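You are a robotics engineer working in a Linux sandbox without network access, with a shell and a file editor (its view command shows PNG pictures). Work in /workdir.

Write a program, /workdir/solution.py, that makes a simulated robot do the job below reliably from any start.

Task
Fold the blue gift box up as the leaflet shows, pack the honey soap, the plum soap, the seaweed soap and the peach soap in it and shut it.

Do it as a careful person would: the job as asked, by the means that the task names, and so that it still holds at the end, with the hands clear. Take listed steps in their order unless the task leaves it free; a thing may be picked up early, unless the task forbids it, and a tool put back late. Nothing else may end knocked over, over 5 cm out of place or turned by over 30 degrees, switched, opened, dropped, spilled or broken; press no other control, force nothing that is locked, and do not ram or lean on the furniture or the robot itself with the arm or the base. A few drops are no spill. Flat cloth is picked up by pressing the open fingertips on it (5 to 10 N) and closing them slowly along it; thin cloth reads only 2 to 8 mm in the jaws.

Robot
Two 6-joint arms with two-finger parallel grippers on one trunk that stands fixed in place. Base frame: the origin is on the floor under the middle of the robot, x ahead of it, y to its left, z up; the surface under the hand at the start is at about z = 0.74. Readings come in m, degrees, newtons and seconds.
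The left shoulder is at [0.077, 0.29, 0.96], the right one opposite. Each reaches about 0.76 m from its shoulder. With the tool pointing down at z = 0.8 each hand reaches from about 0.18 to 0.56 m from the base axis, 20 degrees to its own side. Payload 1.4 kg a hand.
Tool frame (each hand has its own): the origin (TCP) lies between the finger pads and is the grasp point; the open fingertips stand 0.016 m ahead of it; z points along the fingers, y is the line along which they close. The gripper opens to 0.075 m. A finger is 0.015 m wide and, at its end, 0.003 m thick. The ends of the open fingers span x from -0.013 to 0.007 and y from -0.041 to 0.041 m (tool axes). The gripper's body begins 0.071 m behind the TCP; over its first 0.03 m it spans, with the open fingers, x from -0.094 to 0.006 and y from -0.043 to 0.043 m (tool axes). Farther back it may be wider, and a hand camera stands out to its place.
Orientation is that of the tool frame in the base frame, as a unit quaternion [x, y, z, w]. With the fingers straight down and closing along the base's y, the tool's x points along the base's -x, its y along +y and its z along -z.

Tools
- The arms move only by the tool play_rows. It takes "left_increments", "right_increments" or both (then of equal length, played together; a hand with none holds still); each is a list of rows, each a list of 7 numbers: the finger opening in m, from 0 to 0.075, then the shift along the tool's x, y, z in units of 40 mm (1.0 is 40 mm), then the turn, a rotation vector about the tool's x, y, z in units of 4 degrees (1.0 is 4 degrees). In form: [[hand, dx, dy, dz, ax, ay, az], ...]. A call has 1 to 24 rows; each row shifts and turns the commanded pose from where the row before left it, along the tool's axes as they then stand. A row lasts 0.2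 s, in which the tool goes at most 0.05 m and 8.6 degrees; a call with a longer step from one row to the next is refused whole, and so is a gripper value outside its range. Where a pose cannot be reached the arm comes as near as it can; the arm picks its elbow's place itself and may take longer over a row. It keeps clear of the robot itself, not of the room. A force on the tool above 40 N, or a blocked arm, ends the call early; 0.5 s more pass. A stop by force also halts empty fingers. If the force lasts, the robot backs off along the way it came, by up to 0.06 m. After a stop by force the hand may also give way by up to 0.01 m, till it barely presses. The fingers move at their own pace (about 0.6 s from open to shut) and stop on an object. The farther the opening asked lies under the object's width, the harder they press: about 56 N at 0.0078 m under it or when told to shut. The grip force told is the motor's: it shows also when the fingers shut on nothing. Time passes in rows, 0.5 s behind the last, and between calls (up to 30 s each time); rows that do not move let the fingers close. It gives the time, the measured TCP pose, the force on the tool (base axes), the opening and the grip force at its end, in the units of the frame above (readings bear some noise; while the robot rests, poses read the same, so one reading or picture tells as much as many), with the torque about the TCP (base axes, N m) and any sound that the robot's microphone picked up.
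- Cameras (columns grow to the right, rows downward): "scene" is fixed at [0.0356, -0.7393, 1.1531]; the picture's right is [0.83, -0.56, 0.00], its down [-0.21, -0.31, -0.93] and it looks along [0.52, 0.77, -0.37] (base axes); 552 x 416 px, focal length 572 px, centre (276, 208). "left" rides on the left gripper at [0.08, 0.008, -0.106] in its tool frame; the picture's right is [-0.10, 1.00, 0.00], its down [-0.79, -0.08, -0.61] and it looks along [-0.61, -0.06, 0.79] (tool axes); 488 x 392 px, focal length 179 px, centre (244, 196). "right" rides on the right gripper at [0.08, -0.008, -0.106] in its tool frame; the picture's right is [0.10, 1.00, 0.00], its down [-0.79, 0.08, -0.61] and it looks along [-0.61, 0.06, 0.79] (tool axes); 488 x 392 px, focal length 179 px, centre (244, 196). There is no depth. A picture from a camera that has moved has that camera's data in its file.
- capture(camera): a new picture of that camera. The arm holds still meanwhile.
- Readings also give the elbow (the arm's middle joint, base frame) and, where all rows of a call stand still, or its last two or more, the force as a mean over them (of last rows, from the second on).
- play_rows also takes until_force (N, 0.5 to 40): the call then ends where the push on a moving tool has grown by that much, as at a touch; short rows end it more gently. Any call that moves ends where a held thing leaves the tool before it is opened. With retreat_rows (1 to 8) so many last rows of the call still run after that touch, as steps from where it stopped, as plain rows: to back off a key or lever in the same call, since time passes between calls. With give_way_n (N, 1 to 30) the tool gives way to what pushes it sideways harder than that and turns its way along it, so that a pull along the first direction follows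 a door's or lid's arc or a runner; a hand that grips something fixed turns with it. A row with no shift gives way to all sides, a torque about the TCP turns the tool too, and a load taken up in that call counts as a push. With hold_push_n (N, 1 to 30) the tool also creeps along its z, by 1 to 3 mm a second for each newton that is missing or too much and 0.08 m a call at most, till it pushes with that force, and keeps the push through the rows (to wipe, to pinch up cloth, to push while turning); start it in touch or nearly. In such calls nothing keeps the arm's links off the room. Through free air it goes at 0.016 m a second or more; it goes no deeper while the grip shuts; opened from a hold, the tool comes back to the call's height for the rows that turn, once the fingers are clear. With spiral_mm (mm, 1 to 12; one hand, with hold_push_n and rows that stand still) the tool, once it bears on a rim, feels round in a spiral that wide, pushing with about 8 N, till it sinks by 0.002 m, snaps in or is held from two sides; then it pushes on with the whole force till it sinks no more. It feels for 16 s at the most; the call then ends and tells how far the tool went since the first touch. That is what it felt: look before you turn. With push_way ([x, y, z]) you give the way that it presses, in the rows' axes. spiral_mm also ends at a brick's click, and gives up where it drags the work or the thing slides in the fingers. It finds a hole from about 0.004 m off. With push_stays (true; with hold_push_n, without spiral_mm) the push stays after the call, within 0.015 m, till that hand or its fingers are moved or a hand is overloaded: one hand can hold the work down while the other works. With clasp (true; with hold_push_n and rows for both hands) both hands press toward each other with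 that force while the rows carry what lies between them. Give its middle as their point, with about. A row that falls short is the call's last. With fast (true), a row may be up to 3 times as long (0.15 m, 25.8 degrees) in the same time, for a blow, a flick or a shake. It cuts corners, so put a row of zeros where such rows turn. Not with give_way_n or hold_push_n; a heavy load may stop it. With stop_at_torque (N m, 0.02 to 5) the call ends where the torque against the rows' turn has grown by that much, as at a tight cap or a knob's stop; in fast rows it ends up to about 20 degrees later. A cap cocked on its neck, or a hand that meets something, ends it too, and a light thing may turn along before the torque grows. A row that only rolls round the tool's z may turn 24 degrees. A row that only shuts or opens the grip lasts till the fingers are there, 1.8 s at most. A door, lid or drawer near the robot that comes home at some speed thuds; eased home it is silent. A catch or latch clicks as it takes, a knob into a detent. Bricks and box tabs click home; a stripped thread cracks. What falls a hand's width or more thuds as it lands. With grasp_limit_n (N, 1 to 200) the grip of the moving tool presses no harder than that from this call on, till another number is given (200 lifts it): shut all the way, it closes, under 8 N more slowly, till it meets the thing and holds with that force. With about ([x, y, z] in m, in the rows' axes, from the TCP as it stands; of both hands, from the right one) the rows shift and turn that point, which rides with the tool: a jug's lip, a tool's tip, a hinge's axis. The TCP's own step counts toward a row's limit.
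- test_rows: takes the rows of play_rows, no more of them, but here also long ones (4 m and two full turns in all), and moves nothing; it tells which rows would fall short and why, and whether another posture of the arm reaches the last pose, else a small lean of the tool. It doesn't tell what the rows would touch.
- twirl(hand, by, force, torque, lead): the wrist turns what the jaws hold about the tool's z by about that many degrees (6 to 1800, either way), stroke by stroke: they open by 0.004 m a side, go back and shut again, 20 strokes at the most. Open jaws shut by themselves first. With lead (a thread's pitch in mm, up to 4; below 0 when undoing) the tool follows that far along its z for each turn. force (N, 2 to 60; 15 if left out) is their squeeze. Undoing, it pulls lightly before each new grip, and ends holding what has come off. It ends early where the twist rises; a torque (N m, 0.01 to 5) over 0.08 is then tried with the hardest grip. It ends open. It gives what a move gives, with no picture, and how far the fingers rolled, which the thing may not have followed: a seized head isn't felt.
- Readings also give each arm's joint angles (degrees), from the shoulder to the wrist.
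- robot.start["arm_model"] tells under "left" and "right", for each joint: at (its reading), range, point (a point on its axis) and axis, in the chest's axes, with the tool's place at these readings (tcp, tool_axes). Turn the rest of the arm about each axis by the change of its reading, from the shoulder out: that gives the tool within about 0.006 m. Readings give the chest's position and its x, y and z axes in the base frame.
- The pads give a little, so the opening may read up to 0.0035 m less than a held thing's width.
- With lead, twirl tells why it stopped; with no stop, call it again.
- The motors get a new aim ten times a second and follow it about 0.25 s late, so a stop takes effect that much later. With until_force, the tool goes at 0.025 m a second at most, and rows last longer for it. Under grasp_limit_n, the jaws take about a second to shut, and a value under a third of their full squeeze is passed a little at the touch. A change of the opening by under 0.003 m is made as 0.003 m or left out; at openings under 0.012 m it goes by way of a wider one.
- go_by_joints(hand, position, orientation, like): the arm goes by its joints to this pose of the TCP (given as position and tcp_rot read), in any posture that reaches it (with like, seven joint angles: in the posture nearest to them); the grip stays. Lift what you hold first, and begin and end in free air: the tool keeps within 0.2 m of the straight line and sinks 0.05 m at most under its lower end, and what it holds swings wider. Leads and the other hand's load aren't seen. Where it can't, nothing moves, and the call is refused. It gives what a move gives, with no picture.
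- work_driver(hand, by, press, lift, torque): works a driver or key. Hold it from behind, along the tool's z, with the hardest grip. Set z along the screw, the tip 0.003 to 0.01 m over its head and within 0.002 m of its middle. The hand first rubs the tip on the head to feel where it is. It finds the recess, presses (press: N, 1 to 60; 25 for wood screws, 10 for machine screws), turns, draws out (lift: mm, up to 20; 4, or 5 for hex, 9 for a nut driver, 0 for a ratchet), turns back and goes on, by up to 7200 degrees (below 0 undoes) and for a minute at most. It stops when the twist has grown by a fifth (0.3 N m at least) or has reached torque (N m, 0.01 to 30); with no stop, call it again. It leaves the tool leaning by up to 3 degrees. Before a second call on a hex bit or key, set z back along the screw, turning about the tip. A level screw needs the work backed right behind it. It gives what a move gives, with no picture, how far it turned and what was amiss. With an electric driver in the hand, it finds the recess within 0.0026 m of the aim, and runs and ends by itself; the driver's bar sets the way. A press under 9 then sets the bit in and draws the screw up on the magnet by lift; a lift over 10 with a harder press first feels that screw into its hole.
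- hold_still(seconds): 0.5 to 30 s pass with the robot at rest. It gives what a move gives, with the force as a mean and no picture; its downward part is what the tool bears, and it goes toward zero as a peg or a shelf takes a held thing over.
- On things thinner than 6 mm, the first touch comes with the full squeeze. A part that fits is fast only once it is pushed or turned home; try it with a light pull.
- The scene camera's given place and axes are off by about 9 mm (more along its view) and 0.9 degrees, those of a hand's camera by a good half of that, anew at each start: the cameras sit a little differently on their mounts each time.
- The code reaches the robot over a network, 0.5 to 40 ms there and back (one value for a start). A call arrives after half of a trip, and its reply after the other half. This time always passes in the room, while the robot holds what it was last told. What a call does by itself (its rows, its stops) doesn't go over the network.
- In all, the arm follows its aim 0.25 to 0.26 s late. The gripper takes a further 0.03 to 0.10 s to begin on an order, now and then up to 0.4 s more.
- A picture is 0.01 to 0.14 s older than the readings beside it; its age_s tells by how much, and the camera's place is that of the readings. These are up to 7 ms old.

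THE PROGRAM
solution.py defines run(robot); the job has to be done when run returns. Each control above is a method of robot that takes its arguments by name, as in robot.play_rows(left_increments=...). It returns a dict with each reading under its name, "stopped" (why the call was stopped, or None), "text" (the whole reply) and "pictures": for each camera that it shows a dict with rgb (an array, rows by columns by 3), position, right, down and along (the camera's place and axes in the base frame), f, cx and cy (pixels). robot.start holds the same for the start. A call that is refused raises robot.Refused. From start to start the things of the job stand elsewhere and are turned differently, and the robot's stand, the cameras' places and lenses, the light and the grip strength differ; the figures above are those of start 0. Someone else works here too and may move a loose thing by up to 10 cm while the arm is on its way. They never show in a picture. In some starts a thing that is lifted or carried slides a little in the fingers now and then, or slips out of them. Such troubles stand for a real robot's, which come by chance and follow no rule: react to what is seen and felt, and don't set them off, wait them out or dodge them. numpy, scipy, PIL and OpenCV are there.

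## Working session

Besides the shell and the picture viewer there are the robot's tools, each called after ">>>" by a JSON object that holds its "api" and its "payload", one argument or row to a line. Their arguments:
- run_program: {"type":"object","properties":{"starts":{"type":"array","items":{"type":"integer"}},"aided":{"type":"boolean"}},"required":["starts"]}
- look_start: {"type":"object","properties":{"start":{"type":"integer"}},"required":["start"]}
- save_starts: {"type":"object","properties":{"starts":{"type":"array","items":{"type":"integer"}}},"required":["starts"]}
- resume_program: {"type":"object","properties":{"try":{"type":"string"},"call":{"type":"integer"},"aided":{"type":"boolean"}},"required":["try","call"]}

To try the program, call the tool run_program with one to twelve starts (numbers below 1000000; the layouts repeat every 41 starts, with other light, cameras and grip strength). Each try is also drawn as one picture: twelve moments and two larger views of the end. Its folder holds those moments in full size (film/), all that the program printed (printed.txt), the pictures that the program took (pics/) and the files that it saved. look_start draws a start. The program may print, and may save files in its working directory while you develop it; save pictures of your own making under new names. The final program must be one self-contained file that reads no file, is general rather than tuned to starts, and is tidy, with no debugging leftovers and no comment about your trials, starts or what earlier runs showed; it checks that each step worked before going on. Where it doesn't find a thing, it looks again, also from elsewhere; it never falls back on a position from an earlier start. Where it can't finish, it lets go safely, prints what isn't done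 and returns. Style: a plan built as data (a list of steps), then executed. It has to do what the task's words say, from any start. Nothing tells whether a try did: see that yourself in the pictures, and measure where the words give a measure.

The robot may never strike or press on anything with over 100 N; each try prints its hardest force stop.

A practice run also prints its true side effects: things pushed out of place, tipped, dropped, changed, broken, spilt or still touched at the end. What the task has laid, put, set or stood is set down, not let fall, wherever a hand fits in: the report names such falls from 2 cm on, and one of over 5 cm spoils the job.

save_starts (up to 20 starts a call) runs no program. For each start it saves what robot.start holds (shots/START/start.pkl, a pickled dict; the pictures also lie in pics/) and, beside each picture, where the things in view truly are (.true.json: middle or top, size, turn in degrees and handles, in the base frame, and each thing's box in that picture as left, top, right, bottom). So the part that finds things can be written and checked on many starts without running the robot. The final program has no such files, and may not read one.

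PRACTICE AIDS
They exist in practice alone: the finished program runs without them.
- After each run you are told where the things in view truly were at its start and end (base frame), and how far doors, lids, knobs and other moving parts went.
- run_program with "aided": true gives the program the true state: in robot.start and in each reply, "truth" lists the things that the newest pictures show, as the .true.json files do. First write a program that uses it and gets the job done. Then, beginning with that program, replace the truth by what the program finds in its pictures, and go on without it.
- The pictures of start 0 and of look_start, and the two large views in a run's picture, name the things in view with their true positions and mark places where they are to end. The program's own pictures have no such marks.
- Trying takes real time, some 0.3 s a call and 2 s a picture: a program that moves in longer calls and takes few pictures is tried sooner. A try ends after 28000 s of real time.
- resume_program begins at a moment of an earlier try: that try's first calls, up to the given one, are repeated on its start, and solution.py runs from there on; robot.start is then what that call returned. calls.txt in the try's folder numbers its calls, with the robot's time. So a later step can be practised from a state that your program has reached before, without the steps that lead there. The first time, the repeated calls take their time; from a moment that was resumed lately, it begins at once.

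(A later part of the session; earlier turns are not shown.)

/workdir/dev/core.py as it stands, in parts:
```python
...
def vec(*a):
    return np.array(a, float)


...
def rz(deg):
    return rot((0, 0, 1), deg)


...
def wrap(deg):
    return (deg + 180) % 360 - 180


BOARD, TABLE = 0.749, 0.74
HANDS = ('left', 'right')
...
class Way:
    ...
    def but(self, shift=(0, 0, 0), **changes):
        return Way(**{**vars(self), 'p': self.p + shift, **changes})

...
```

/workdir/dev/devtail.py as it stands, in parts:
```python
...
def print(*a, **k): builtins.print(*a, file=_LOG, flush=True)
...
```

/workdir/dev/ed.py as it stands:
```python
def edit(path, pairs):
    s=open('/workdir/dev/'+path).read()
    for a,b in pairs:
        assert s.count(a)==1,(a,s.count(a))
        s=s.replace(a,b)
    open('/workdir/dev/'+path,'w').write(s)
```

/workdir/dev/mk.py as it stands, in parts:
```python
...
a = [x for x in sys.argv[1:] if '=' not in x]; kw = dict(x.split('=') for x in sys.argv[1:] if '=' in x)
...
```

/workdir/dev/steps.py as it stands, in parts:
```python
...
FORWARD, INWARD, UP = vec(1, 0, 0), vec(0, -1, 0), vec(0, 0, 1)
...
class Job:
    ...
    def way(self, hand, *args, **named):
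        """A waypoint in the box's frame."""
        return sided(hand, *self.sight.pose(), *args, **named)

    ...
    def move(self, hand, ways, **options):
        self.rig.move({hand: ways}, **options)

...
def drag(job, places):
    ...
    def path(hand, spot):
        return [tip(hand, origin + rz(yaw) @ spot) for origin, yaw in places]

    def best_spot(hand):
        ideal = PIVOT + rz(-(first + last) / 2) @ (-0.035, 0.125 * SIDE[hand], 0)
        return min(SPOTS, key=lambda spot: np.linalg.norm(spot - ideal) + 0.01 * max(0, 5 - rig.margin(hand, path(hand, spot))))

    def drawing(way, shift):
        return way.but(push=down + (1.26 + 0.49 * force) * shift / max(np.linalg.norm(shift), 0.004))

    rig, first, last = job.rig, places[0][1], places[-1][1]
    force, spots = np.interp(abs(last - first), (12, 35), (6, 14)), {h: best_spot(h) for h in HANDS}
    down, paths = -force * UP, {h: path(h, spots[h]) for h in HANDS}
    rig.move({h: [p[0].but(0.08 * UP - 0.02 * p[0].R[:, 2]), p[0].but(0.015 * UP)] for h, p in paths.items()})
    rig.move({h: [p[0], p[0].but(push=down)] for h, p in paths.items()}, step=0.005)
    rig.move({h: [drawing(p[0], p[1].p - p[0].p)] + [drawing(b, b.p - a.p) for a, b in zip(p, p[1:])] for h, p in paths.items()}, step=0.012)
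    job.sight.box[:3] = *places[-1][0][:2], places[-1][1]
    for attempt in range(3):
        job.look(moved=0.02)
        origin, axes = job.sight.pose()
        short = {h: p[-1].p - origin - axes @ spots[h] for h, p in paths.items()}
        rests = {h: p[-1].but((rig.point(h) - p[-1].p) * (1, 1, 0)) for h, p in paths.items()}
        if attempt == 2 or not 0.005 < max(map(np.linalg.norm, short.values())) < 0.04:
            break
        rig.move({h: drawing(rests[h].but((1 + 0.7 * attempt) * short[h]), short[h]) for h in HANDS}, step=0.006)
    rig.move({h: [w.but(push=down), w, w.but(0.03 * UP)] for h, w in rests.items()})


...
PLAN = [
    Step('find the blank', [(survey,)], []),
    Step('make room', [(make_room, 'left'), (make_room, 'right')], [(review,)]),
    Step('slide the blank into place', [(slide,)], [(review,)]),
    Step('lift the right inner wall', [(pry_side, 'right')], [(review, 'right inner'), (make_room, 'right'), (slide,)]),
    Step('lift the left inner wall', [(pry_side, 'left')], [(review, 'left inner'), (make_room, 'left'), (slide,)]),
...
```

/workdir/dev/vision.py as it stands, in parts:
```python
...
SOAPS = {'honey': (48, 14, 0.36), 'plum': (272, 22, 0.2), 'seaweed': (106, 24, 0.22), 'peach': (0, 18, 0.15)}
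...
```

```bash
cd /workdir/dev; python - <<'E'
from ed import edit
edit('steps.py',[
('''    def drawing(way, shift):
        return way.but(push=down + (1.26 + 0.49 * force) * shift / max(np.linalg.norm(shift), 0.004))

    rig, first, last = job.rig, places[0][1], places[-1][1]
    force, spots = np.interp(abs(last - first), (12, 35), (6, 14)), {h: best_spot(h) for h in HANDS}
    down, paths = -force * UP, {h: path(h, spots[h]) for h in HANDS}
''','''    def drawing(way, shift=np.zeros(3), force=6):
        return way.but(push=(1.2 + force / 2) * shift / max(np.linalg.norm(shift), 0.004) - force * UP)

    rig, first, last = job.rig, places[0][1], places[-1][1]
    firm, spots = np.interp(abs(last - first), (20, 40), (6, 11)), {h: best_spot(h) for h in HANDS}
    paths = {h: path(h, spots[h]) for h in HANDS}
'''),
('''    rig.move({h: [p[0], p[0].but(push=down)] for h, p in paths.items()}, step=0.005)
    rig.move({h: [drawing(p[0], p[1].p - p[0].p)] + [drawing(b, b.p - a.p) for a, b in zip(p, p[1:])] for h, p in paths.items()}, step=0.012)
''','''    rig.move({h: [p[0], drawing(p[0], force=firm)] for h, p in paths.items()}, step=0.005)
    rig.move({h: [drawing(p[0], p[1].p - p[0].p, firm)] + [drawing(b, b.p - a.p, firm) for a, b in zip(p, p[1:])]
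              for h, p in paths.items()}, step=0.012)
'''),
('''[w.but(push=down), w, w.but(0.03 * UP)]''','''[drawing(w), w, w.but(0.03 * UP)]'''),
])
E
cat > x_row.py <<'E'


_pack = pack
def pack(job, name):
    if name == 'honey': job.slots = [0.07, 0.03, -0.03, -0.07]
    _pack(job, name)
_row_end = row_end
def row_end(job, hand):
    out = _row_end(job, hand); T = job.rig.robot.T; b = T['box']
    print('  ROW', hand, np.round(out, 4), [(((vec(*T[n + ' soap']['centre']) - vec(*b['centre'][:2], BOARD)) @ rz(b['yaw'] + 90) * 1000).round().astype(int).tolist(), wrap(2 * (T[n + ' soap']['yaw'] - b['yaw'] - 90)) / 2) for n in SOAPS])
    return out
_check = check_lid
def check_lid(job, hand):
    job.sight['lid'] = min(84, job.sight['lid']); _check(job, hand)
for s in PLAN:
    if s.actions[0][0] is _pack: s.actions[0] = (pack, s.actions[0][1])
PLAN[-1].actions[0] = (check_lid, 'right')
E
cd ..; python dev/mk.py 108_start2554 33 108_start2218 33 108_start2890 33 parts=core,model,vision,steps,x_row
```

```text
resume 108_start2554 call 348
resume 108_start2218 call 375
resume 108_start2890 call 319
```

>>> {"api": "resume_program", "payload": {
  "try": "108_start2554",
  "call": 348,
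  "aided": true
}}

```text
start 2554: the program ran to its end; ended at 868 s after 217 calls; force stops 0; side effects: none; picture: runs/119_start2554/film.png
truly, at the start (base frame, m): blue gift box middle [0.344, 0.14, 0.75], turned -90.0 degrees; honey soap middle [0.436, 0.338, 0.758], turned -27.0 degrees; blue gift box inside top [0.348, 0.14, 0.751], turned -90.0 degrees; plum soap middle [0.226, -0.179, 0.758], turned -140.0 degrees; seaweed soap middle [0.447, 0.517, 0.758], turned 63.0 degrees; peach soap middle [0.358, -0.182, 0.758], turned 113.0 degrees; blue gift box right front ear middle [0.26, 0.022, 0.75], turned to -0.0 degrees (shut 90.0, open 0.0); blue gift box left inner wall middle [0.344, 0.33, 0.75], turned to -0.0 degrees (shut 90.0, open 0.0); blue gift box left wall top middle [0.344, 0.298, 0.75], turned to -0.0 degrees (shut 90.0, open 0.0); blue gift box left outer wall middle [0.344, 0.266, 0.75], turned to 0.0 degrees (shut 90.0, open 0.0); blue gift box right outer wall middle [0.344, 0.014, 0.75], turned to 0.0 degrees (shut 90.0, open 0.0); blue gift box right wall top middle [0.344, -0.018, 0.75], turned to -0.0 degrees (shut 90.0, open 0.0); blue gift box right inner wall middle [0.344, -0.05, 0.75], turned to -0.0 degrees (shut 90.0, open 0.0); blue gift box left front ear middle [0.26, 0.258, 0.75], turned to -0.0 degrees (shut 90.0, open 0.0); blue gift box left back ear middle [0.428, 0.258, 0.75], turned to 0.0 degrees (shut 90.0, open 0.0); blue gift box front wall middle [0.258, 0.14, 0.75], turned to 0.0 degrees (shut 90.0, open 0.0)
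truly, at the end (base frame, m): blue gift box right wall top middle [0.365, -0.1, 0.81], turned to 86.4 degrees (shut 90.0, open 0.0); blue gift box left wall top middle [0.379, 0.087, 0.81], turned to 84.9 degrees (shut 90.0, open 0.0); gift box work board middle [0.428, 0.14, 0.744], turned -90.0 degrees; blue gift box right outer wall middle [0.365, -0.102, 0.78], turned to 89.6 degrees (shut 90.0, open 0.0); blue gift box left outer wall middle [0.38, 0.089, 0.78], turned to 89.6 degrees (shut 90.0, open 0.0); blue gift box right lid wing middle [0.365, -0.094, 0.785], turned to 89.0 degrees (shut 90.0, open 0.0); blue gift box right inner wall middle [0.365, -0.097, 0.781], turned to 92.9 degrees (shut 90.0, open 0.0); blue gift box left lid wing middle [0.379, 0.081, 0.785], turned to 89.5 degrees (shut 90.0, open 0.0); blue gift box left inner wall middle [0.379, 0.084, 0.781], turned to 94.4 degrees (shut 90.0, open 0.0); blue gift box lid middle [0.373, -0.007, 0.808], turned to 91.5 degrees (shut 90.0, open 0.0); blue gift box tuck flap middle [0.318, -0.002, 0.779], turned to 88.1 degrees (shut 90.0, open 0.0); blue gift box front wall middle [0.316, -0.002, 0.78], turned to 89.4 degrees (shut 90.0, open 0.0); gift box leaflet middle [0.781, 0.024, 0.873], turned -90.0 degrees
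truly, parts that move: blue gift box right front ear turns from 90 (shut) to 0 (open) degrees: -0 at the start, -0 to 89.5 on the way, 89.5 at the end; blue gift box left inner wall turns from 90 (shut) to 0 (open) degrees: -0 at the start, -0 to 94.4 on the way, 94.4 at the end; blue gift box left wall top turns from 90 (shut) to 0 (open) degrees: -0 at the start, -0 to 85.3 on the way, 84.9 at the end; blue gift box left outer wall turns from 90 (shut) to 0 (open) degrees: 0 at the start, 0 to 89.6 on the way, 89.6 at the end; blue gift box right outer wall turns from 90 (shut) to 0 (open) degrees: 0 at the start, 0 to 89.6 on the way, 89.6 at the end; blue gift box right wall top turns from 90 (shut) to 0 (open) degrees: -0 at the start, -0 to 86.6 on the way, 86.4 at the end; blue gift box right inner wall turns from 90 (shut) to 0 (open) degrees: -0 at the start, -0 to 92.9 on the way, 92.9 at the end; blue gift box left front ear turns from 90 (shut) to 0 (open) degrees: -0 at the start, -0 to 89.5 on the way, 89.5 at the end
```

>>> {"api": "resume_program", "payload": {
  "try": "108_start2218",
  "call": 375,
  "aided": true
}}

```text
start 2218: the program ran to its end; ended at 914 s after 219 calls; force stops 0; side effects: none; picture: runs/120_start2218/film.png
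truly, at the start (base frame, m): blue gift box middle [0.415, -0.051, 0.75], turned -131.0 degrees; honey soap middle [0.298, 0.276, 0.758], turned -78.0 degrees; blue gift box inside top [0.418, -0.054, 0.751], turned -131.0 degrees; plum soap middle [0.403, -0.44, 0.758], turned 42.0 degrees; seaweed soap middle [0.326, 0.202, 0.758], turned -165.0 degrees; peach soap middle [0.526, -0.34, 0.758], turned 6.0 degrees; blue gift box right wall top middle [0.312, -0.171, 0.75], turned to -0.0 degrees (shut 90.0, open 0.0); blue gift box right inner wall middle [0.291, -0.195, 0.75], turned to -0.0 degrees (shut 90.0, open 0.0); blue gift box right outer wall middle [0.333, -0.147, 0.75], turned to 0.0 degrees (shut 90.0, open 0.0); blue gift box right back ear middle [0.402, -0.196, 0.75], turned to 0.0 degrees (shut 90.0, open 0.0); blue gift box right front ear middle [0.274, -0.086, 0.75], turned to -0.0 degrees (shut 90.0, open 0.0); blue gift box right lid wing middle [0.474, -0.247, 0.75], turned to 0.0 degrees (shut 90.0, open 0.0); blue gift box front wall middle [0.35, 0.005, 0.75], turned to 0.0 degrees (shut 90.0, open 0.0); blue gift box back wall middle [0.48, -0.107, 0.75], turned to -0.0 degrees (shut 90.0, open 0.0); gift box work board middle [0.478, -0.06, 0.744], turned -90.0 degrees; blue gift box left front ear middle [0.428, 0.094, 0.75], turned to -0.0 degrees (shut 90.0, open 0.0)
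truly, at the end (base frame, m): blue gift box right wall top middle [0.37, -0.094, 0.81], turned to 86.6 degrees (shut 90.0, open 0.0); blue gift box left wall top middle [0.375, 0.094, 0.81], turned to 86.4 degrees (shut 90.0, open 0.0); blue gift box right outer wall middle [0.37, -0.096, 0.78], turned to 89.6 degrees (shut 90.0, open 0.0); blue gift box right lid wing middle [0.37, -0.088, 0.785], turned to 89.0 degrees (shut 90.0, open 0.0); blue gift box right inner wall middle [0.37, -0.091, 0.781], turned to 92.7 degrees (shut 90.0, open 0.0); blue gift box left outer wall middle [0.375, 0.096, 0.78], turned to 89.6 degrees (shut 90.0, open 0.0); blue gift box left lid wing middle [0.375, 0.088, 0.785], turned to 89.0 degrees (shut 90.0, open 0.0); blue gift box left inner wall middle [0.375, 0.091, 0.781], turned to 92.9 degrees (shut 90.0, open 0.0); gift box work board middle [0.478, -0.06, 0.744], turned -90.0 degrees; blue gift box lid middle [0.373, 0.0, 0.808], turned to 91.5 degrees (shut 90.0, open 0.0); blue gift box back wall middle [0.428, -0.002, 0.78], turned to 90.7 degrees (shut 90.0, open 0.0); blue gift box front wall middle [0.316, 0.001, 0.78], turned to 89.4 degrees (shut 90.0, open 0.0)
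truly, parts that move: blue gift box right wall top turns from 90 (shut) to 0 (open) degrees: -0 at the start, -0.6 to 88.2 on the way, 86.6 at the end; blue gift box right inner wall turns from 90 (shut) to 0 (open) degrees: -0 at the start, -0.6 to 127.1 on the way, 92.7 at the end; blue gift box right outer wall turns from 90 (shut) to 0 (open) degrees: 0 at the start, 0 to 90.5 on the way, 89.6 at the end; blue gift box right back ear turns from 90 (shut) to 0 (open) degrees: 0 at the start, -2.9 to 172 on the way, 89.5 at the end; blue gift box right front ear turns from 90 (shut) to 0 (open) degrees: -0 at the start, -77.9 to 172 on the way, 89.5 at the end; blue gift box right lid wing turns from 90 (shut) to 0 (open) degrees: 0 at the start, -74.5 to 172 on the way, 89 at the end; blue gift box front wall turns from 90 (shut) to 0 (open) degrees: 0 at the start, 0 to 165.4 on the way, 89.4 at the end; blue gift box back wall turns from 90 (shut) to 0 (open) degrees: -0 at the start, -0 to 123.1 on the way, 90.7 at the end
```

>>> {"api": "resume_program", "payload": {
  "try": "108_start2890",
  "call": 319,
  "aided": true
}}

```text
start 2890: the program ran to its end; ended at 824 s after 231 calls; force stops 0; side effects: none; picture: runs/121_start2890/film.png
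truly, at the start (base frame, m): blue gift box middle [0.344, -0.01, 0.75], turned -90.0 degrees; honey soap middle [0.517, 0.261, 0.758], turned -45.0 degrees; blue gift box inside top [0.348, -0.01, 0.751], turned -90.0 degrees; plum soap middle [0.345, -0.397, 0.758], turned 32.0 degrees; seaweed soap middle [0.438, 0.378, 0.758], turned 14.0 degrees; peach soap middle [0.464, -0.374, 0.758], turned 101.0 degrees; blue gift box left outer wall middle [0.344, 0.116, 0.75], turned to 0.0 degrees (shut 90.0, open 0.0); blue gift box left wall top middle [0.344, 0.148, 0.75], turned to -0.0 degrees (shut 90.0, open 0.0); blue gift box left front ear middle [0.26, 0.108, 0.75], turned to -0.0 degrees (shut 90.0, open 0.0); blue gift box left inner wall middle [0.344, 0.18, 0.75], turned to -0.0 degrees (shut 90.0, open 0.0); blue gift box right front ear middle [0.26, -0.128, 0.75], turned to -0.0 degrees (shut 90.0, open 0.0); blue gift box left back ear middle [0.428, 0.108, 0.75], turned to 0.0 degrees (shut 90.0, open 0.0); blue gift box right outer wall middle [0.344, -0.136, 0.75], turned to 0.0 degrees (shut 90.0, open 0.0); blue gift box right wall top middle [0.344, -0.168, 0.75], turned to -0.0 degrees (shut 90.0, open 0.0); blue gift box right inner wall middle [0.344, -0.2, 0.75], turned to -0.0 degrees (shut 90.0, open 0.0); blue gift box front wall middle [0.258, -0.01, 0.75], turned to 0.0 degrees (shut 90.0, open 0.0)
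truly, at the end (base frame, m): blue gift box left wall top middle [0.374, 0.089, 0.81], turned to 87.6 degrees (shut 90.0, open 0.0); blue gift box right wall top middle [0.37, -0.099, 0.81], turned to 88.6 degrees (shut 90.0, open 0.0); blue gift box left outer wall middle [0.374, 0.091, 0.78], turned to 89.6 degrees (shut 90.0, open 0.0); blue gift box left lid wing middle [0.373, 0.083, 0.785], turned to 89.0 degrees (shut 90.0, open 0.0); blue gift box left inner wall middle [0.374, 0.086, 0.781], turned to 91.7 degrees (shut 90.0, open 0.0); blue gift box right outer wall middle [0.37, -0.101, 0.78], turned to 89.6 degrees (shut 90.0, open 0.0); blue gift box right lid wing middle [0.37, -0.093, 0.785], turned to 89.0 degrees (shut 90.0, open 0.0); blue gift box right inner wall middle [0.37, -0.096, 0.781], turned to 90.7 degrees (shut 90.0, open 0.0); blue gift box lid middle [0.372, -0.005, 0.808], turned to 91.5 degrees (shut 90.0, open 0.0); blue gift box back wall middle [0.428, -0.006, 0.78], turned to 90.7 degrees (shut 90.0, open 0.0); gift box work board middle [0.428, -0.01, 0.744], turned -90.0 degrees; blue gift box front wall middle [0.316, -0.004, 0.78], turned to 89.4 degrees (shut 90.0, open 0.0); gift box leaflet middle [0.785, 0.005, 0.873], turned -87.0 degrees
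truly, parts that move: blue gift box left outer wall turns from 90 (shut) to 0 (open) degrees: 0 at the start, 0 to 90.4 on the way, 89.6 at the end; blue gift box left wall top turns from 90 (shut) to 0 (open) degrees: -0 at the start, -0.1 to 89 on the way, 87.6 at the end; blue gift box left front ear turns from 90 (shut) to 0 (open) degrees: -0 at the start, -77.7 to 172 on the way, 89.5 at the end; blue gift box left inner wall turns from 90 (shut) to 0 (open) degrees: -0 at the start, -0 to 132.9 on the way, 91.7 at the end; blue gift box right front ear turns from 90 (shut) to 0 (open) degrees: -0 at the start, -77.7 to 172 on the way, 89.5 at the end; blue gift box left back ear turns from 90 (shut) to 0 (open) degrees: 0 at the start, -1.8 to 172 on the way, 89.5 at the end; blue gift box right outer wall turns from 90 (shut) to 0 (open) degrees: 0 at the start, 0 to 90.5 on the way, 89.6 at the end; blue gift box right wall top turns from 90 (shut) to 0 (open) degrees: -0 at the start, -0.3 to 89.9 on the way, 88.6 at the end
```

```bash
cd /workdir; for r in 119 120 121; do dev/S $r; grep ROW runs/$r*/log.txt | cut -c1-200; done; dev/L 121 37 | cut -c1-150; dev/L 121 50 | cut -c1-150
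```

```text
== 119_start2554 33:[2,70,11],-1.0,0 34:[,2,-71,11],-1.0,0 35:[2,30,11],1.0,0 36:[,2,-31,11],-1.0,0 37x2: 38x2: 40x2:L-2,T-2 41:L-5,lw84 43x2:L-2,T1 44:L-5,rw94 45:L-1,T84 48:L36,T112 49:L90,T120 50:L90,T117
    49:T120/88 50:T117/88 
    50:DONE all t867 #565
  ROW right [0.09  0.004] [([3, 69, 11], -2.0), ([4, -71, 11], -1.0), ([2, 29, 11], 1.0), ([2, -31, 11], -1.0)]
  ROW right [0.0835 0.004 ] [([3, 69, 11], -2.0), ([4, -64, 11], -1.0), ([3, 30, 11], 1.0), ([4, -25, 11], 0.0)]
  ROW left [0.0895 0.0022] [([3, 69, 11], -2.0), ([4, -64, 11], -1.0), ([3, 30, 11], 1.0), ([4, -25, 11], 0.0)]
  ROW left [0.0824 0.0045] [([4, 62, 11], -1.0), ([3, -63, 11], 0.0), ([3, 26, 11], -1.0), ([4, -25, 11], 0.0)]
== 120_start2218 33:[4,64,11],-1.0,0 34:[,3,-70,11],3.0,0 35:[2,25,11],0.0,0 36:[,3,-30,11],-1.0,0 37x2: 40x2:L-5,T-5 41:L-7,lw96 43x2:L-1,T-1 44:L-6,rw86 45:L-4,T89 48:L36,T110 49:L90,T117 50:L90,T117
    49:T117/88 
    50:DONE all t914 #594
  ROW right [0.0905 0.003 ] [([7, 65, 11], -1.0), ([3, -70, 11], 2.0), ([3, 25, 11], 0.0), ([3, -30, 11], -1.0)]
  ROW right [0.083  0.0041] [([7, 65, 11], -1.0), ([4, -61, 11], 1.0), ([2, 25, 11], 0.0), ([4, -25, 11], 1.0)]
  ROW left [0.083  0.0061] [([7, 65, 11], -1.0), ([4, -61, 11], 1.0), ([2, 25, 11], 0.0), ([4, -25, 11], 1.0)]
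== 121_start2890 33:[0,72,11],-1.0,0 34:[,1,-69,11],0.0,0 35:[3,28,11],1.0,0 36:[,5,-29,11],0.0,0 37x2: 38x2: 40x2:L-4,T-0 41:L-9,lw92 43x2:L-3,T-2 44:L-5,rw84 45:L-3,T86 48:L39,T107 49:L89,T111 50:L89,T112
    49:T111/88 
    50:DONE all t824 #550
  ROW right [0.089  0.0045] [([3, 71, 11], 0.0), ([4, -70, 11], 0.0), ([5, 28, 11], 1.0), ([5, -29, 11], 0.0)]
  ROW right [0.0825 0.0055] [([3, 71, 11], 0.0), ([6, -63, 11], 0.0), ([5, 28, 11], 1.0), ([4, -26, 11], 0.0)]
  ROW left [0.0901 0.003 ] [([3, 71, 11], 0.0), ([6, -63, 11], 0.0), ([5, 28, 11], 1.0), ([4, -26, 11], 0.0)]
  ROW left [0.0835 0.0036] [([4, 65, 11], 0.0), ([5, -63, 11], 0.0), ([5, 26, 11], 1.0), ([4, -26, 11], 0.0)]
== 121_start2890
STEP 37 clear_side right #429
  m#430 clear_side:1550 r [ -5 -20 100] e[ 1 -3  1] F[0 0 0] g63.6/0.1 
  L#433 t667 row_end:1536 (377 1 -0.2) [1.8 3.8 0.8] q0.84/637
  ROW right [0.089  0.0045] [([3, 71, 11], 0.0), ([4, -70, 11], 0.0), ([5, 28, 11], 1.0), ([5, -29, 11], 0.0)]
  m#434 follow:1096 r [  5 -63  82] e[ 0  1 -1] F[0 0 0] g67.6/0.0 
  m#435 follow:1096 r [  5 -64  38] e[1 2 3] F[ 0  0 -1] g67.6/0.1 
  m#436 follow:1096 r [  4 -65   4] e[7 5 9] F[ 0  0 -4] g67.6/0.0 
  m#437 clear_side:1557 r [  4 -65   4] e[4 2 4] F[ 0  0 -2] g55.2/11.3 
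  m#438 follow:1096 r [  8 -63  16] e[-1 -2 -2] F[0 0 1] g55.2/10.7 
  m#439 follow:1096 r [  8 -53  17] e[ 2 -1  3] F[ 0  0 -1] g55.2/11.2 
  m#440 follow:1096 r [  6 -54  14] e[3 0 4] F[ 0  0 -1] g55.2/11.2 
  m#441 set_down:1061 r [  6 -54   4] e[ 2 -2  5] F[ 0  0 -4] g55.2/10.8 
  m#442 set_down:1064 r [  6 -54  89] e[ 1 -4 -3] F[-1  0  2] g64.0/0.0 
  m#443 clear_side:1561 r [ -5 -20 100] e[ 2 -2  1] F[0 0 0] g64.0/0.0 
  L#446 t680 row_end:1536 (377 1 -0.3) [1.6 3.9 0.7] q0.85/636
  ROW right [0.0825 0.0055] [([3, 71, 11], 0.0), ([6, -63, 11], 0.0), ([5, 28, 11], 1.0), ([4, -26, 11], 0.0)]
  m#447 clear_side:1554 r [ -10 -250   90] e[ 3  0 -3] F[0 0 2] g64.0/0.1 
== 121_start2890
STEP 50 check_lid right #543
  m#544 check_lid:1719 r [-20 -15 122] e[-2 -3 -1] F[0 0 0] g59.6/0.0 
  m#545 press_home:1697 r [-20 -15  62] e[ -6 -10  -3] F[  2   2 -12] g59.6/0.1 
  m#546 press_home:1698 r [-20 -15 142] e[ 0 -2 -2] F[-1  0  1] g59.6/0.0 
  m#547 park:1089 r [  64 -239  160] e[ 0 -1  2] F[ 0  0 -1] g0.0/35.9 
  L#550 t824 press_home:1700 (374 -0 -0.7) [1.6 4.8 0.3] q0.92/528 L=89 T=112
DONE all t824 #550
```

```bash
cd /workdir; dev/F; cp solution.py dev/final_122.py; python -m pyflakes solution.py 2>&1 | head; python - <<'E'
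import ast,re
s=open('/workdir/solution.py').read()
names=set(re.findall(r'def (\w+)',s))|set(re.findall(r'^([A-Z_]+)\b',s,re.M))
print([n for n in names if len(re.findall(r'\b'+n+r'\b',s))<2]); print(max(map(len,s.split('\n'))), re.findall(r'.*(?:open\(|print\(|truth|pickle).*',s))
E
```

```text
1816 solution.py
python3.13: No module named pyflakes
['run', '__getitem__', '__setitem__']
155 ["        print('While letting go, %s.' % trouble)", "        print('While going aside, %s.' % trouble)", "            print('Trying to %s, %s.' % (step.name, trouble))", "            print('Not done: %s.' % '; '.join(step.name for step in PLAN[done:]))", "    print('The box is folded, packed and shut.')"]
```

>>> {"api": "run_program", "payload": {
  "starts": [5034,5078,5121,5163,5190,5224,5254,5292,5340,5391,5426,5493]
}}

```text
start 5034: the program ran to its end; ended at 833 s after 546 calls; force stops 0; side effects: none; picture: runs/122_start5034/film.png
truly, at the start (base frame, m): blue gift box middle [0.344, -0.06, 0.75], turned -90.0 degrees; honey soap middle [0.224, 0.203, 0.758], turned -102.0 degrees; blue gift box inside top [0.348, -0.06, 0.751], turned -90.0 degrees; plum soap middle [0.242, -0.4, 0.758], turned 25.0 degrees; seaweed soap middle [0.494, 0.175, 0.758], turned 73.0 degrees; peach soap middle [0.374, -0.391, 0.758], turned -61.0 degrees; blue gift box left front ear middle [0.26, 0.058, 0.75], turned to -0.0 degrees (shut 90.0, open 0.0); blue gift box left outer wall middle [0.344, 0.066, 0.75], turned to 0.0 degrees (shut 90.0, open 0.0); blue gift box left wall top middle [0.344, 0.098, 0.75], turned to -0.0 degrees (shut 90.0, open 0.0); blue gift box left inner wall middle [0.344, 0.13, 0.75], turned to -0.0 degrees (shut 90.0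, open 0.0); blue gift box front wall middle [0.258, -0.06, 0.75], turned to 0.0 degrees (shut 90.0, open 0.0); blue gift box right front ear middle [0.26, -0.178, 0.75], turned to -0.0 degrees (shut 90.0, open 0.0); blue gift box left back ear middle [0.428, 0.058, 0.75], turned to 0.0 degrees (shut 90.0, open 0.0); blue gift box right outer wall middle [0.344, -0.186, 0.75], turned to 0.0 degrees (shut 90.0, open 0.0); blue gift box right wall top middle [0.344, -0.218, 0.75], turned to -0.0 degrees (shut 90.0, open 0.0); blue gift box right inner wall middle [0.344, -0.25, 0.75], turned to -0.0 degrees (shut 90.0, open 0.0)
truly, at the end (base frame, m): blue gift box left wall top middle [0.385, 0.092, 0.81], turned to 86.1 degrees (shut 90.0, open 0.0); blue gift box right wall top middle [0.375, -0.095, 0.81], turned to 87.8 degrees (shut 90.0, open 0.0); blue gift box left outer wall middle [0.385, 0.094, 0.78], turned to 89.6 degrees (shut 90.0, open 0.0); blue gift box right outer wall middle [0.374, -0.098, 0.78], turned to 89.6 degrees (shut 90.0, open 0.0); blue gift box left lid wing middle [0.385, 0.086, 0.785], turned to 89.6 degrees (shut 90.0, open 0.0); blue gift box left inner wall middle [0.385, 0.089, 0.781], turned to 93.2 degrees (shut 90.0, open 0.0); blue gift box right lid wing middle [0.375, -0.089, 0.785], turned to 89.0 degrees (shut 90.0, open 0.0); blue gift box right inner wall middle [0.375, -0.092, 0.781], turned to 91.5 degrees (shut 90.0, open 0.0); gift box work board middle [0.428, -0.061, 0.744], turned -90.0 degrees; blue gift box lid middle [0.38, -0.002, 0.808], turned to 91.5 degrees (shut 90.0, open 0.0); blue gift box tuck flap middle [0.326, 0.001, 0.779], turned to 88.0 degrees (shut 90.0, open 0.0); blue gift box front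 wall middle [0.324, 0.002, 0.78], turned to 89.3 degrees (shut 90.0, open 0.0); gift box leaflet middle [0.768, -0.06, 0.873], turned -90.0 degrees
truly, parts that move: blue gift box left front ear turns from 90 (shut) to 0 (open) degrees: -0 at the start, -77.9 to 172 on the way, 89.5 at the end; blue gift box left outer wall turns from 90 (shut) to 0 (open) degrees: 0 at the start, 0 to 90.5 on the way, 89.6 at the end; blue gift box left wall top turns from 90 (shut) to 0 (open) degrees: -0 at the start, -0.2 to 87.3 on the way, 86.1 at the end; blue gift box left inner wall turns from 90 (shut) to 0 (open) degrees: -0 at the start, -0 to 132 on the way, 93.2 at the end; blue gift box front wall turns from 90 (shut) to 0 (open) degrees: 0 at the start, 0 to 165.4 on the way, 89.3 at the end; blue gift box right front ear turns from 90 (shut) to 0 (open) degrees: -0 at the start, -77.9 to 172 on the way, 89.5 at the end; blue gift box left back ear turns from 90 (shut) to 0 (open) degrees: 0 at the start, 0 to 172 on the way, 89.5 at the end; blue gift box right outer wall turns from 90 (shut) to 0 (open) degrees: 0 at the start, 0 to 90.4 on the way, 89.6 at the end
Trying to fold the wings and the tuck, and shut the lid, the left wing stands at 33 degrees.
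The box is folded, packed and shut.

start 5078: the program ran to its end; ended at 825 s after 555 calls; force stops 0; side effects: none; picture: runs/122_start5078/film.png
truly, at the start (base frame, m): blue gift box middle [0.418, 0.096, 0.75], turned 175.0 degrees; honey soap middle [0.37, 0.335, 0.758], turned 73.0 degrees; blue gift box inside top [0.418, 0.092, 0.751], turned 175.0 degrees; plum soap middle [0.341, -0.342, 0.758], turned 104.0 degrees; seaweed soap middle [0.442, 0.257, 0.758], turned -164.0 degrees; peach soap middle [0.346, -0.228, 0.758], turned 157.0 degrees; blue gift box right lid wing middle [0.293, -0.066, 0.75], turned to 0.0 degrees (shut 90.0, open 0.0); blue gift box right back ear middle [0.293, 0.023, 0.75], turned to 0.0 degrees (shut 90.0, open 0.0); blue gift box right front ear middle [0.308, 0.191, 0.75], turned to -0.0 degrees (shut 90.0, open 0.0); blue gift box right outer wall middle [0.292, 0.108, 0.75], turned to 0.0 degrees (shut 90.0, open 0.0); blue gift box right wall top middle [0.26, 0.11, 0.75], turned to -0.0 degrees (shut 90.0, open 0.0); blue gift box right inner wall middle [0.229, 0.113, 0.75], turned to -0.0 degrees (shut 90.0, open 0.0); blue gift box lid middle [0.403, -0.074, 0.75], turned to 0.0 degrees (shut 90.0, open 0.0); blue gift box back wall middle [0.41, 0.01, 0.75], turned to -0.0 degrees (shut 90.0, open 0.0); blue gift box tuck flap middle [0.395, -0.155, 0.75], turned to 0.0 degrees (shut 90.0, open 0.0); blue gift box front wall middle [0.426, 0.181, 0.75], turned to 0.0 degrees (shut 90.0, open 0.0)
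truly, at the end (base frame, m): blue gift box left wall top middle [0.373, 0.088, 0.81], turned to 95.6 degrees (shut 90.0, open 0.0); blue gift box right wall top middle [0.362, -0.099, 0.81], turned to 90.0 degrees (shut 90.0, open 0.0); blue gift box left outer wall middle [0.373, 0.09, 0.78], turned to 89.6 degrees (shut 90.0, open 0.0); blue gift box left lid wing middle [0.373, 0.082, 0.785], turned to 89.0 degrees (shut 90.0, open 0.0); blue gift box left inner wall middle [0.373, 0.085, 0.78], turned to 83.7 degrees (shut 90.0, open 0.0); blue gift box right outer wall middle [0.362, -0.101, 0.78], turned to 89.6 degrees (shut 90.0, open 0.0); blue gift box right lid wing middle [0.362, -0.093, 0.785], turned to 89.2 degrees (shut 90.0, open 0.0); blue gift box right inner wall middle [0.362, -0.096, 0.781], turned to 89.3 degrees (shut 90.0, open 0.0); gift box work board middle [0.428, 0.04, 0.744], turned -90.0 degrees; blue gift box lid middle [0.368, -0.006, 0.808], turned to 91.5 degrees (shut 90.0, open 0.0); blue gift box back wall middle [0.423, -0.009, 0.78], turned to 90.7 degrees (shut 90.0, open 0.0); blue gift box tuck flap middle [0.313, -0.002, 0.779], turned to 88.0 degrees (shut 90.0, open 0.0); blue gift box front wall middle [0.311, -0.002, 0.78], turned to 89.4 degrees (shut 90.0, open 0.0); gift box leaflet middle [0.786, 0.065, 0.873], turned -87.0 degrees
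truly, parts that move: blue gift box right lid wing turns from 90 (shut) to 0 (open) degrees: 0 at the start, -67.1 to 172 on the way, 89.2 at the end; blue gift box right back ear turns from 90 (shut) to 0 (open) degrees: 0 at the start, -3.7 to 172 on the way, 89.5 at the end; blue gift box right front ear turns from 90 (shut) to 0 (open) degrees: -0 at the start, -78.2 to 172 on the way, 89.5 at the end; blue gift box right outer wall turns from 90 (shut) to 0 (open) degrees: 0 at the start, 0 to 90.5 on the way, 89.6 at the end; blue gift box right wall top turns from 90 (shut) to 0 (open) degrees: -0 at the start, -0.3 to 91 on the way, 90 at the end; blue gift box right inner wall turns from 90 (shut) to 0 (open) degrees: -0 at the start, -0 to 128.9 on the way, 89.3 at the end; blue gift box lid turns from 90 (shut) to 0 (open) degrees: 0 at the start, -29 to 91.5 on the way, 91.5 at the end; blue gift box back wall turns from 90 (shut) to 0 (open) degrees: -0 at the start, -0.2 to 139.3 on the way, 90.7 at the end
The box is folded, packed and shut.

start 5121: the program ran to its end; ended at 724 s after 483 calls; force stops 0; side effects: none; picture: runs/122_start5121/film.png
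truly, at the start (base frame, m): blue gift box middle [0.411, 0.054, 0.75], turned 6.0 degrees; honey soap middle [0.225, 0.357, 0.758], turned -22.0 degrees; blue gift box inside top [0.411, 0.058, 0.751], turned 6.0 degrees; plum soap middle [0.493, -0.205, 0.758], turned 55.0 degrees; seaweed soap middle [0.396, 0.416, 0.758], turned -74.0 degrees; peach soap middle [0.513, -0.126, 0.758], turned 140.0 degrees; blue gift box left lid wing middle [0.285, 0.215, 0.75], turned to 0.0 degrees (shut 90.0, open 0.0); blue gift box lid middle [0.395, 0.224, 0.75], turned to 0.0 degrees (shut 90.0, open 0.0); blue gift box back wall middle [0.403, 0.14, 0.75], turned to -0.0 degrees (shut 90.0, open 0.0); blue gift box left back ear middle [0.285, 0.127, 0.75], turned to 0.0 degrees (shut 90.0, open 0.0); blue gift box tuck flap middle [0.387, 0.305, 0.75], turned to 0.0 degrees (shut 90.0, open 0.0); blue gift box left front ear middle [0.302, -0.041, 0.75], turned to -0.0 degrees (shut 90.0, open 0.0); gift box work board middle [0.428, 0.14, 0.744], turned -90.0 degrees; blue gift box left wall top middle [0.253, 0.039, 0.75], turned to -0.0 degrees (shut 90.0, open 0.0); blue gift box left outer wall middle [0.286, 0.042, 0.75], turned to -0.0 degrees (shut 90.0, open 0.0); blue gift box left inner wall middle [0.222, 0.036, 0.75], turned to -0.0 degrees (shut 90.0, open 0.0)
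truly, at the end (base frame, m): blue gift box middle [0.584, 0.145, 0.75], turned -43.0 degrees; blue gift box inside top [0.587, 0.148, 0.751], turned -43.0 degrees; plum soap middle [0.471, -0.328, 0.749], turned 71.0 degrees; seaweed soap middle [0.396, 0.416, 0.758], turned -74.0 degrees; blue gift box left lid wing middle [0.551, 0.271, 0.865], turned to 1.0 degrees (shut 90.0, open 0.0); blue gift box left wall top middle [0.516, 0.209, 0.81], turned to 85.9 degrees (shut 90.0, open 0.0); blue gift box left outer wall middle [0.514, 0.21, 0.78], turned to 89.6 degrees (shut 90.0, open 0.0); blue gift box left inner wall middle [0.517, 0.207, 0.781], turned to 94.5 degrees (shut 90.0, open 0.0); blue gift box lid middle [0.632, 0.197, 0.863], turned to -12.6 degrees (shut 90.0, open 0.0); blue gift box tuck flap middle [0.645, 0.211, 0.943], turned to -1.1 degrees (shut 90.0, open 0.0); gift box work board middle [0.428, 0.14, 0.744], turned -90.0 degrees; blue gift box front wall middle [0.546, 0.104, 0.78], turned to 89.0 degrees (shut 90.0, open 0.0); blue gift box back wall middle [0.623, 0.187, 0.78], turned to 89.0 degrees (shut 90.0, open 0.0); blue gift box right wall top middle [0.653, 0.082, 0.81], turned to 86.1 degrees (shut 90.0, open 0.0); blue gift box right inner wall middle [0.651, 0.083, 0.781], turned to 93.2 degrees (shut 90.0, open 0.0); blue gift box right lid wing middle [0.716, 0.127, 0.863], turned to -16.6 degrees (shut 90.0, open 0.0)
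truly, parts that move: blue gift box left lid wing turns from 90 (shut) to 0 (open) degrees: 0 at the start, -0.1 to 1.4 on the way, 1 at the end; blue gift box lid turns from 90 (shut) to 0 (open) degrees: 0 at the start, -13.7 to 0.3 on the way, -12.6 at the end; blue gift box back wall turns from 90 (shut) to 0 (open) degrees: -0 at the start, -0.1 to 134.1 on the way, 89 at the end; blue gift box left back ear turns from 90 (shut) to 0 (open) degrees: 0 at the start, 0 to 172 on the way, 89.5 at the end; blue gift box tuck flap turns from 90 (shut) to 0 (open) degrees: 0 at the start, -1.3 to 0.1 on the way, -1.1 at the end; blue gift box left front ear turns from 90 (shut) to 0 (open) degrees: -0 at the start, -77.3 to 172 on the way, 89.5 at the end; blue gift box left wall top turns from 90 (shut) to 0 (open) degrees: -0 at the start, -0.3 to 96.6 on the way, 85.9 at the end; blue gift box left outer wall turns from 90 (shut) to 0 (open) degrees: -0 at the start, -0 to 90.5 on the way, 89.6 at the end
Trying to lift the front wall, a move fell short.
Trying to pack the honey soap, the honey soap is not to be seen.
Trying to pack the honey soap, the box is not where it was expected.
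Trying to pack the honey soap, the box is not where it was expected.
Trying to pack the honey soap, the box is not where it was expected.
Not done: pack the honey soap; pack the plum soap; pack the seaweed soap; pack the peach soap; leave room for the wings; fold the wings and the tuck, and shut the lid; press the lid home.

start 5163: the program ran to its end; ended at 914 s after 618 calls; force stops 0; side effects: none; picture: runs/122_start5163/film.png
truly, at the start (base frame, m): blue gift box middle [0.516, -0.036, 0.75], turned 72.0 degrees; honey soap middle [0.354, 0.314, 0.758], turned 145.0 degrees; blue gift box inside top [0.512, -0.035, 0.751], turned 72.0 degrees; plum soap middle [0.567, -0.367, 0.758], turned 111.0 degrees; seaweed soap middle [0.447, 0.334, 0.758], turned 34.0 degrees; peach soap middle [0.388, -0.335, 0.758], turned 106.0 degrees; blue gift box right lid wing middle [0.387, 0.123, 0.75], turned to 0.0 degrees (shut 90.0, open 0.0); blue gift box tuck flap middle [0.276, 0.043, 0.75], turned to -0.0 degrees (shut 90.0, open 0.0); blue gift box lid middle [0.354, 0.018, 0.75], turned to 0.0 degrees (shut 90.0, open 0.0); blue gift box left lid wing middle [0.318, -0.086, 0.75], turned to 0.0 degrees (shut 90.0, open 0.0); blue gift box right back ear middle [0.473, 0.103, 0.75], turned to 0.0 degrees (shut 90.0, open 0.0); blue gift box left back ear middle [0.399, -0.122, 0.75], turned to 0.0 degrees (shut 90.0, open 0.0); blue gift box back wall middle [0.434, -0.009, 0.75], turned to -0.0 degrees (shut 90.0, open 0.0); blue gift box left inner wall middle [0.456, -0.217, 0.75], turned to -0.0 degrees (shut 90.0, open 0.0); blue gift box left wall top middle [0.466, -0.186, 0.75], turned to -0.0 degrees (shut 90.0, open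 0.0); blue gift box left outer wall middle [0.476, -0.156, 0.75], turned to 0.0 degrees (shut 90.0, open 0.0)
truly, at the end (base frame, m): blue gift box right wall top middle [0.399, -0.09, 0.81], turned to 86.7 degrees (shut 90.0, open 0.0); blue gift box left wall top middle [0.411, 0.097, 0.81], turned to 85.3 degrees (shut 90.0, open 0.0); blue gift box right outer wall middle [0.399, -0.092, 0.78], turned to 89.6 degrees (shut 90.0, open 0.0); blue gift box right lid wing middle [0.399, -0.084, 0.785], turned to 89.7 degrees (shut 90.0, open 0.0); blue gift box left outer wall middle [0.411, 0.099, 0.78], turned to 89.6 degrees (shut 90.0, open 0.0); blue gift box right inner wall middle [0.399, -0.087, 0.781], turned to 92.6 degrees (shut 90.0, open 0.0); blue gift box left lid wing middle [0.41, 0.091, 0.785], turned to 89.0 degrees (shut 90.0, open 0.0); blue gift box left inner wall middle [0.411, 0.094, 0.781], turned to 94.0 degrees (shut 90.0, open 0.0); gift box work board middle [0.478, -0.06, 0.744], turned -90.0 degrees; blue gift box lid middle [0.405, 0.003, 0.808], turned to 91.5 degrees (shut 90.0, open 0.0); blue gift box tuck flap middle [0.351, 0.007, 0.779], turned to 88.0 degrees (shut 90.0, open 0.0); blue gift box front wall middle [0.349, 0.007, 0.78], turned to 89.3 degrees (shut 90.0, open 0.0); gift box leaflet middle [0.839, -0.134, 0.873], turned -96.0 degrees
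truly, parts that move: blue gift box right lid wing turns from 90 (shut) to 0 (open) degrees: 0 at the start, -66.9 to 172 on the way, 89.7 at the end; blue gift box tuck flap turns from 90 (shut) to 0 (open) degrees: -0 at the start, -1 to 120 on the way, 88 at the end; blue gift box lid turns from 90 (shut) to 0 (open) degrees: 0 at the start, -30 to 91.5 on the way, 91.5 at the end; blue gift box left lid wing turns from 90 (shut) to 0 (open) degrees: 0 at the start, 0 to 172 on the way, 89 at the end; blue gift box right back ear turns from 90 (shut) to 0 (open) degrees: 0 at the start, -1.5 to 172 on the way, 89.5 at the end; blue gift box left back ear turns from 90 (shut) to 0 (open) degrees: 0 at the start, -1.5 to 172 on the way, 89.5 at the end; blue gift box back wall turns from 90 (shut) to 0 (open) degrees: -0 at the start, -0.2 to 133 on the way, 90.7 at the end; blue gift box left inner wall turns from 90 (shut) to 0 (open) degrees: -0 at the start, -0 to 132.9 on the way, 94 at the end
The box is folded, packed and shut.

start 5190: the program ran to its end; ended at 872 s after 576 calls; force stops 0; side effects: none; picture: runs/122_start5190/film.png
truly, at the start (base frame, m): blue gift box middle [0.524, -0.014, 0.75], turned 123.0 degrees; honey soap middle [0.386, 0.278, 0.758], turned 123.0 degrees; blue gift box inside top [0.521, -0.016, 0.751], turned 123.0 degrees; plum soap middle [0.533, -0.289, 0.758], turned -158.0 degrees; seaweed soap middle [0.313, 0.306, 0.758], turned -55.0 degrees; peach soap middle [0.461, -0.408, 0.758], turned 64.0 degrees; blue gift box tuck flap middle [0.311, -0.15, 0.75], turned to 0.0 degrees (shut 90.0, open 0.0); blue gift box lid middle [0.38, -0.106, 0.75], turned to 0.0 degrees (shut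 90.0, open 0.0); blue gift box right lid wing middle [0.32, -0.015, 0.75], turned to 0.0 degrees (shut 90.0, open 0.0); blue gift box right back ear middle [0.389, 0.04, 0.75], turned to 0.0 degrees (shut 90.0, open 0.0); blue gift box right inner wall middle [0.421, 0.146, 0.75], turned to -0.0 degrees (shut 90.0, open 0.0); blue gift box right wall top middle [0.438, 0.119, 0.75], turned to -0.0 degrees (shut 90.0, open 0.0); blue gift box left lid wing middle [0.438, -0.2, 0.75], turned to 0.0 degrees (shut 90.0, open 0.0); blue gift box back wall middle [0.452, -0.061, 0.75], turned to -0.0 degrees (shut 90.0, open 0.0); blue gift box right outer wall middle [0.456, 0.092, 0.75], turned to 0.0 degrees (shut 90.0, open 0.0); gift box work board middle [0.478, -0.06, 0.744], turned -90.0 degrees
truly, at the end (base frame, m): blue gift box right wall top middle [0.377, -0.09, 0.81], turned to 86.0 degrees (shut 90.0, open 0.0); blue gift box left wall top middle [0.377, 0.097, 0.81], turned to 87.6 degrees (shut 90.0, open 0.0); blue gift box right outer wall middle [0.377, -0.093, 0.78], turned to 89.6 degrees (shut 90.0, open 0.0); blue gift box left outer wall middle [0.377, 0.099, 0.78], turned to 89.6 degrees (shut 90.0, open 0.0); blue gift box right lid wing middle [0.376, -0.085, 0.785], turned to 89.0 degrees (shut 90.0, open 0.0); blue gift box right inner wall middle [0.377, -0.088, 0.781], turned to 93.3 degrees (shut 90.0, open 0.0); blue gift box left lid wing middle [0.377, 0.091, 0.785], turned to 89.0 degrees (shut 90.0, open 0.0); blue gift box left inner wall middle [0.377, 0.094, 0.781], turned to 91.7 degrees (shut 90.0, open 0.0); gift box work board middle [0.478, -0.06, 0.744], turned -90.0 degrees; blue gift box lid middle [0.377, 0.003, 0.808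], turned to 91.5 degrees (shut 90.0, open 0.0); blue gift box tuck flap middle [0.323, 0.003, 0.779], turned to 88.0 degrees (shut 90.0, open 0.0); blue gift box front wall middle [0.32, 0.003, 0.78], turned to 89.3 degrees (shut 90.0, open 0.0)
truly, parts that move: blue gift box tuck flap turns from 90 (shut) to 0 (open) degrees: 0 at the start, -1.3 to 111.7 on the way, 88 at the end; blue gift box lid turns from 90 (shut) to 0 (open) degrees: 0 at the start, -21.4 to 91.5 on the way, 91.5 at the end; blue gift box right lid wing turns from 90 (shut) to 0 (open) degrees: 0 at the start, -67.3 to 172 on the way, 89 at the end; blue gift box right back ear turns from 90 (shut) to 0 (open) degrees: 0 at the start, -0.4 to 172 on the way, 89.5 at the end; blue gift box right inner wall turns from 90 (shut) to 0 (open) degrees: -0 at the start, -0 to 127 on the way, 93.3 at the end; blue gift box right wall top turns from 90 (shut) to 0 (open) degrees: -0 at the start, -0.5 to 87.6 on the way, 86 at the end; blue gift box left lid wing turns from 90 (shut) to 0 (open) degrees: 0 at the start, 0 to 172 on the way, 89 at the end; blue gift box back wall turns from 90 (shut) to 0 (open) degrees: -0 at the start, -0.1 to 137.3 on the way, 91.3 at the end
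The box is folded, packed and shut.

start 5224: the program ran to its end; ended at 876 s after 578 calls; force stops 0; side effects: none; picture: runs/122_start5224/film.png
truly, at the start (base frame, m): blue gift box middle [0.502, -0.038, 0.75], turned 20.0 degrees; honey soap middle [0.567, 0.369, 0.758], turned -115.0 degrees; blue gift box inside top [0.501, -0.034, 0.751], turned 20.0 degrees; plum soap middle [0.6, -0.207, 0.758], turned 172.0 degrees; seaweed soap middle [0.343, 0.292, 0.758], turned 86.0 degrees; peach soap middle [0.366, -0.249, 0.758], turned -121.0 degrees; blue gift box left inner wall middle [0.324, -0.103, 0.75], turned to -0.0 degrees (shut 90.0, open 0.0); blue gift box left wall top middle [0.353, -0.092, 0.75], turned to -0.0 degrees (shut 90.0, open 0.0); blue gift box left lid wing middle [0.339, 0.086, 0.75], turned to 0.0 degrees (shut 90.0, open 0.0); blue gift box left outer wall middle [0.384, -0.081, 0.75], turned to 0.0 degrees (shut 90.0, open 0.0); blue gift box tuck flap middle [0.415, 0.199, 0.75], turned to 0.0 degrees (shut 90.0, open 0.0); blue gift box left front ear middle [0.42, -0.158, 0.75], turned to -0.0 degrees (shut 90.0, open 0.0); blue gift box left back ear middle [0.362, 0.001, 0.75], turned to 0.0 degrees (shut 90.0, open 0.0); blue gift box lid middle [0.443, 0.123, 0.75], turned to 0.0 degrees (shut 90.0, open 0.0); blue gift box back wall middle [0.472, 0.043, 0.75], turned to -0.0 degrees (shut 90.0, open 0.0); blue gift box front wall middle [0.531, -0.118, 0.75], turned to 0.0 degrees (shut 90.0, open 0.0)
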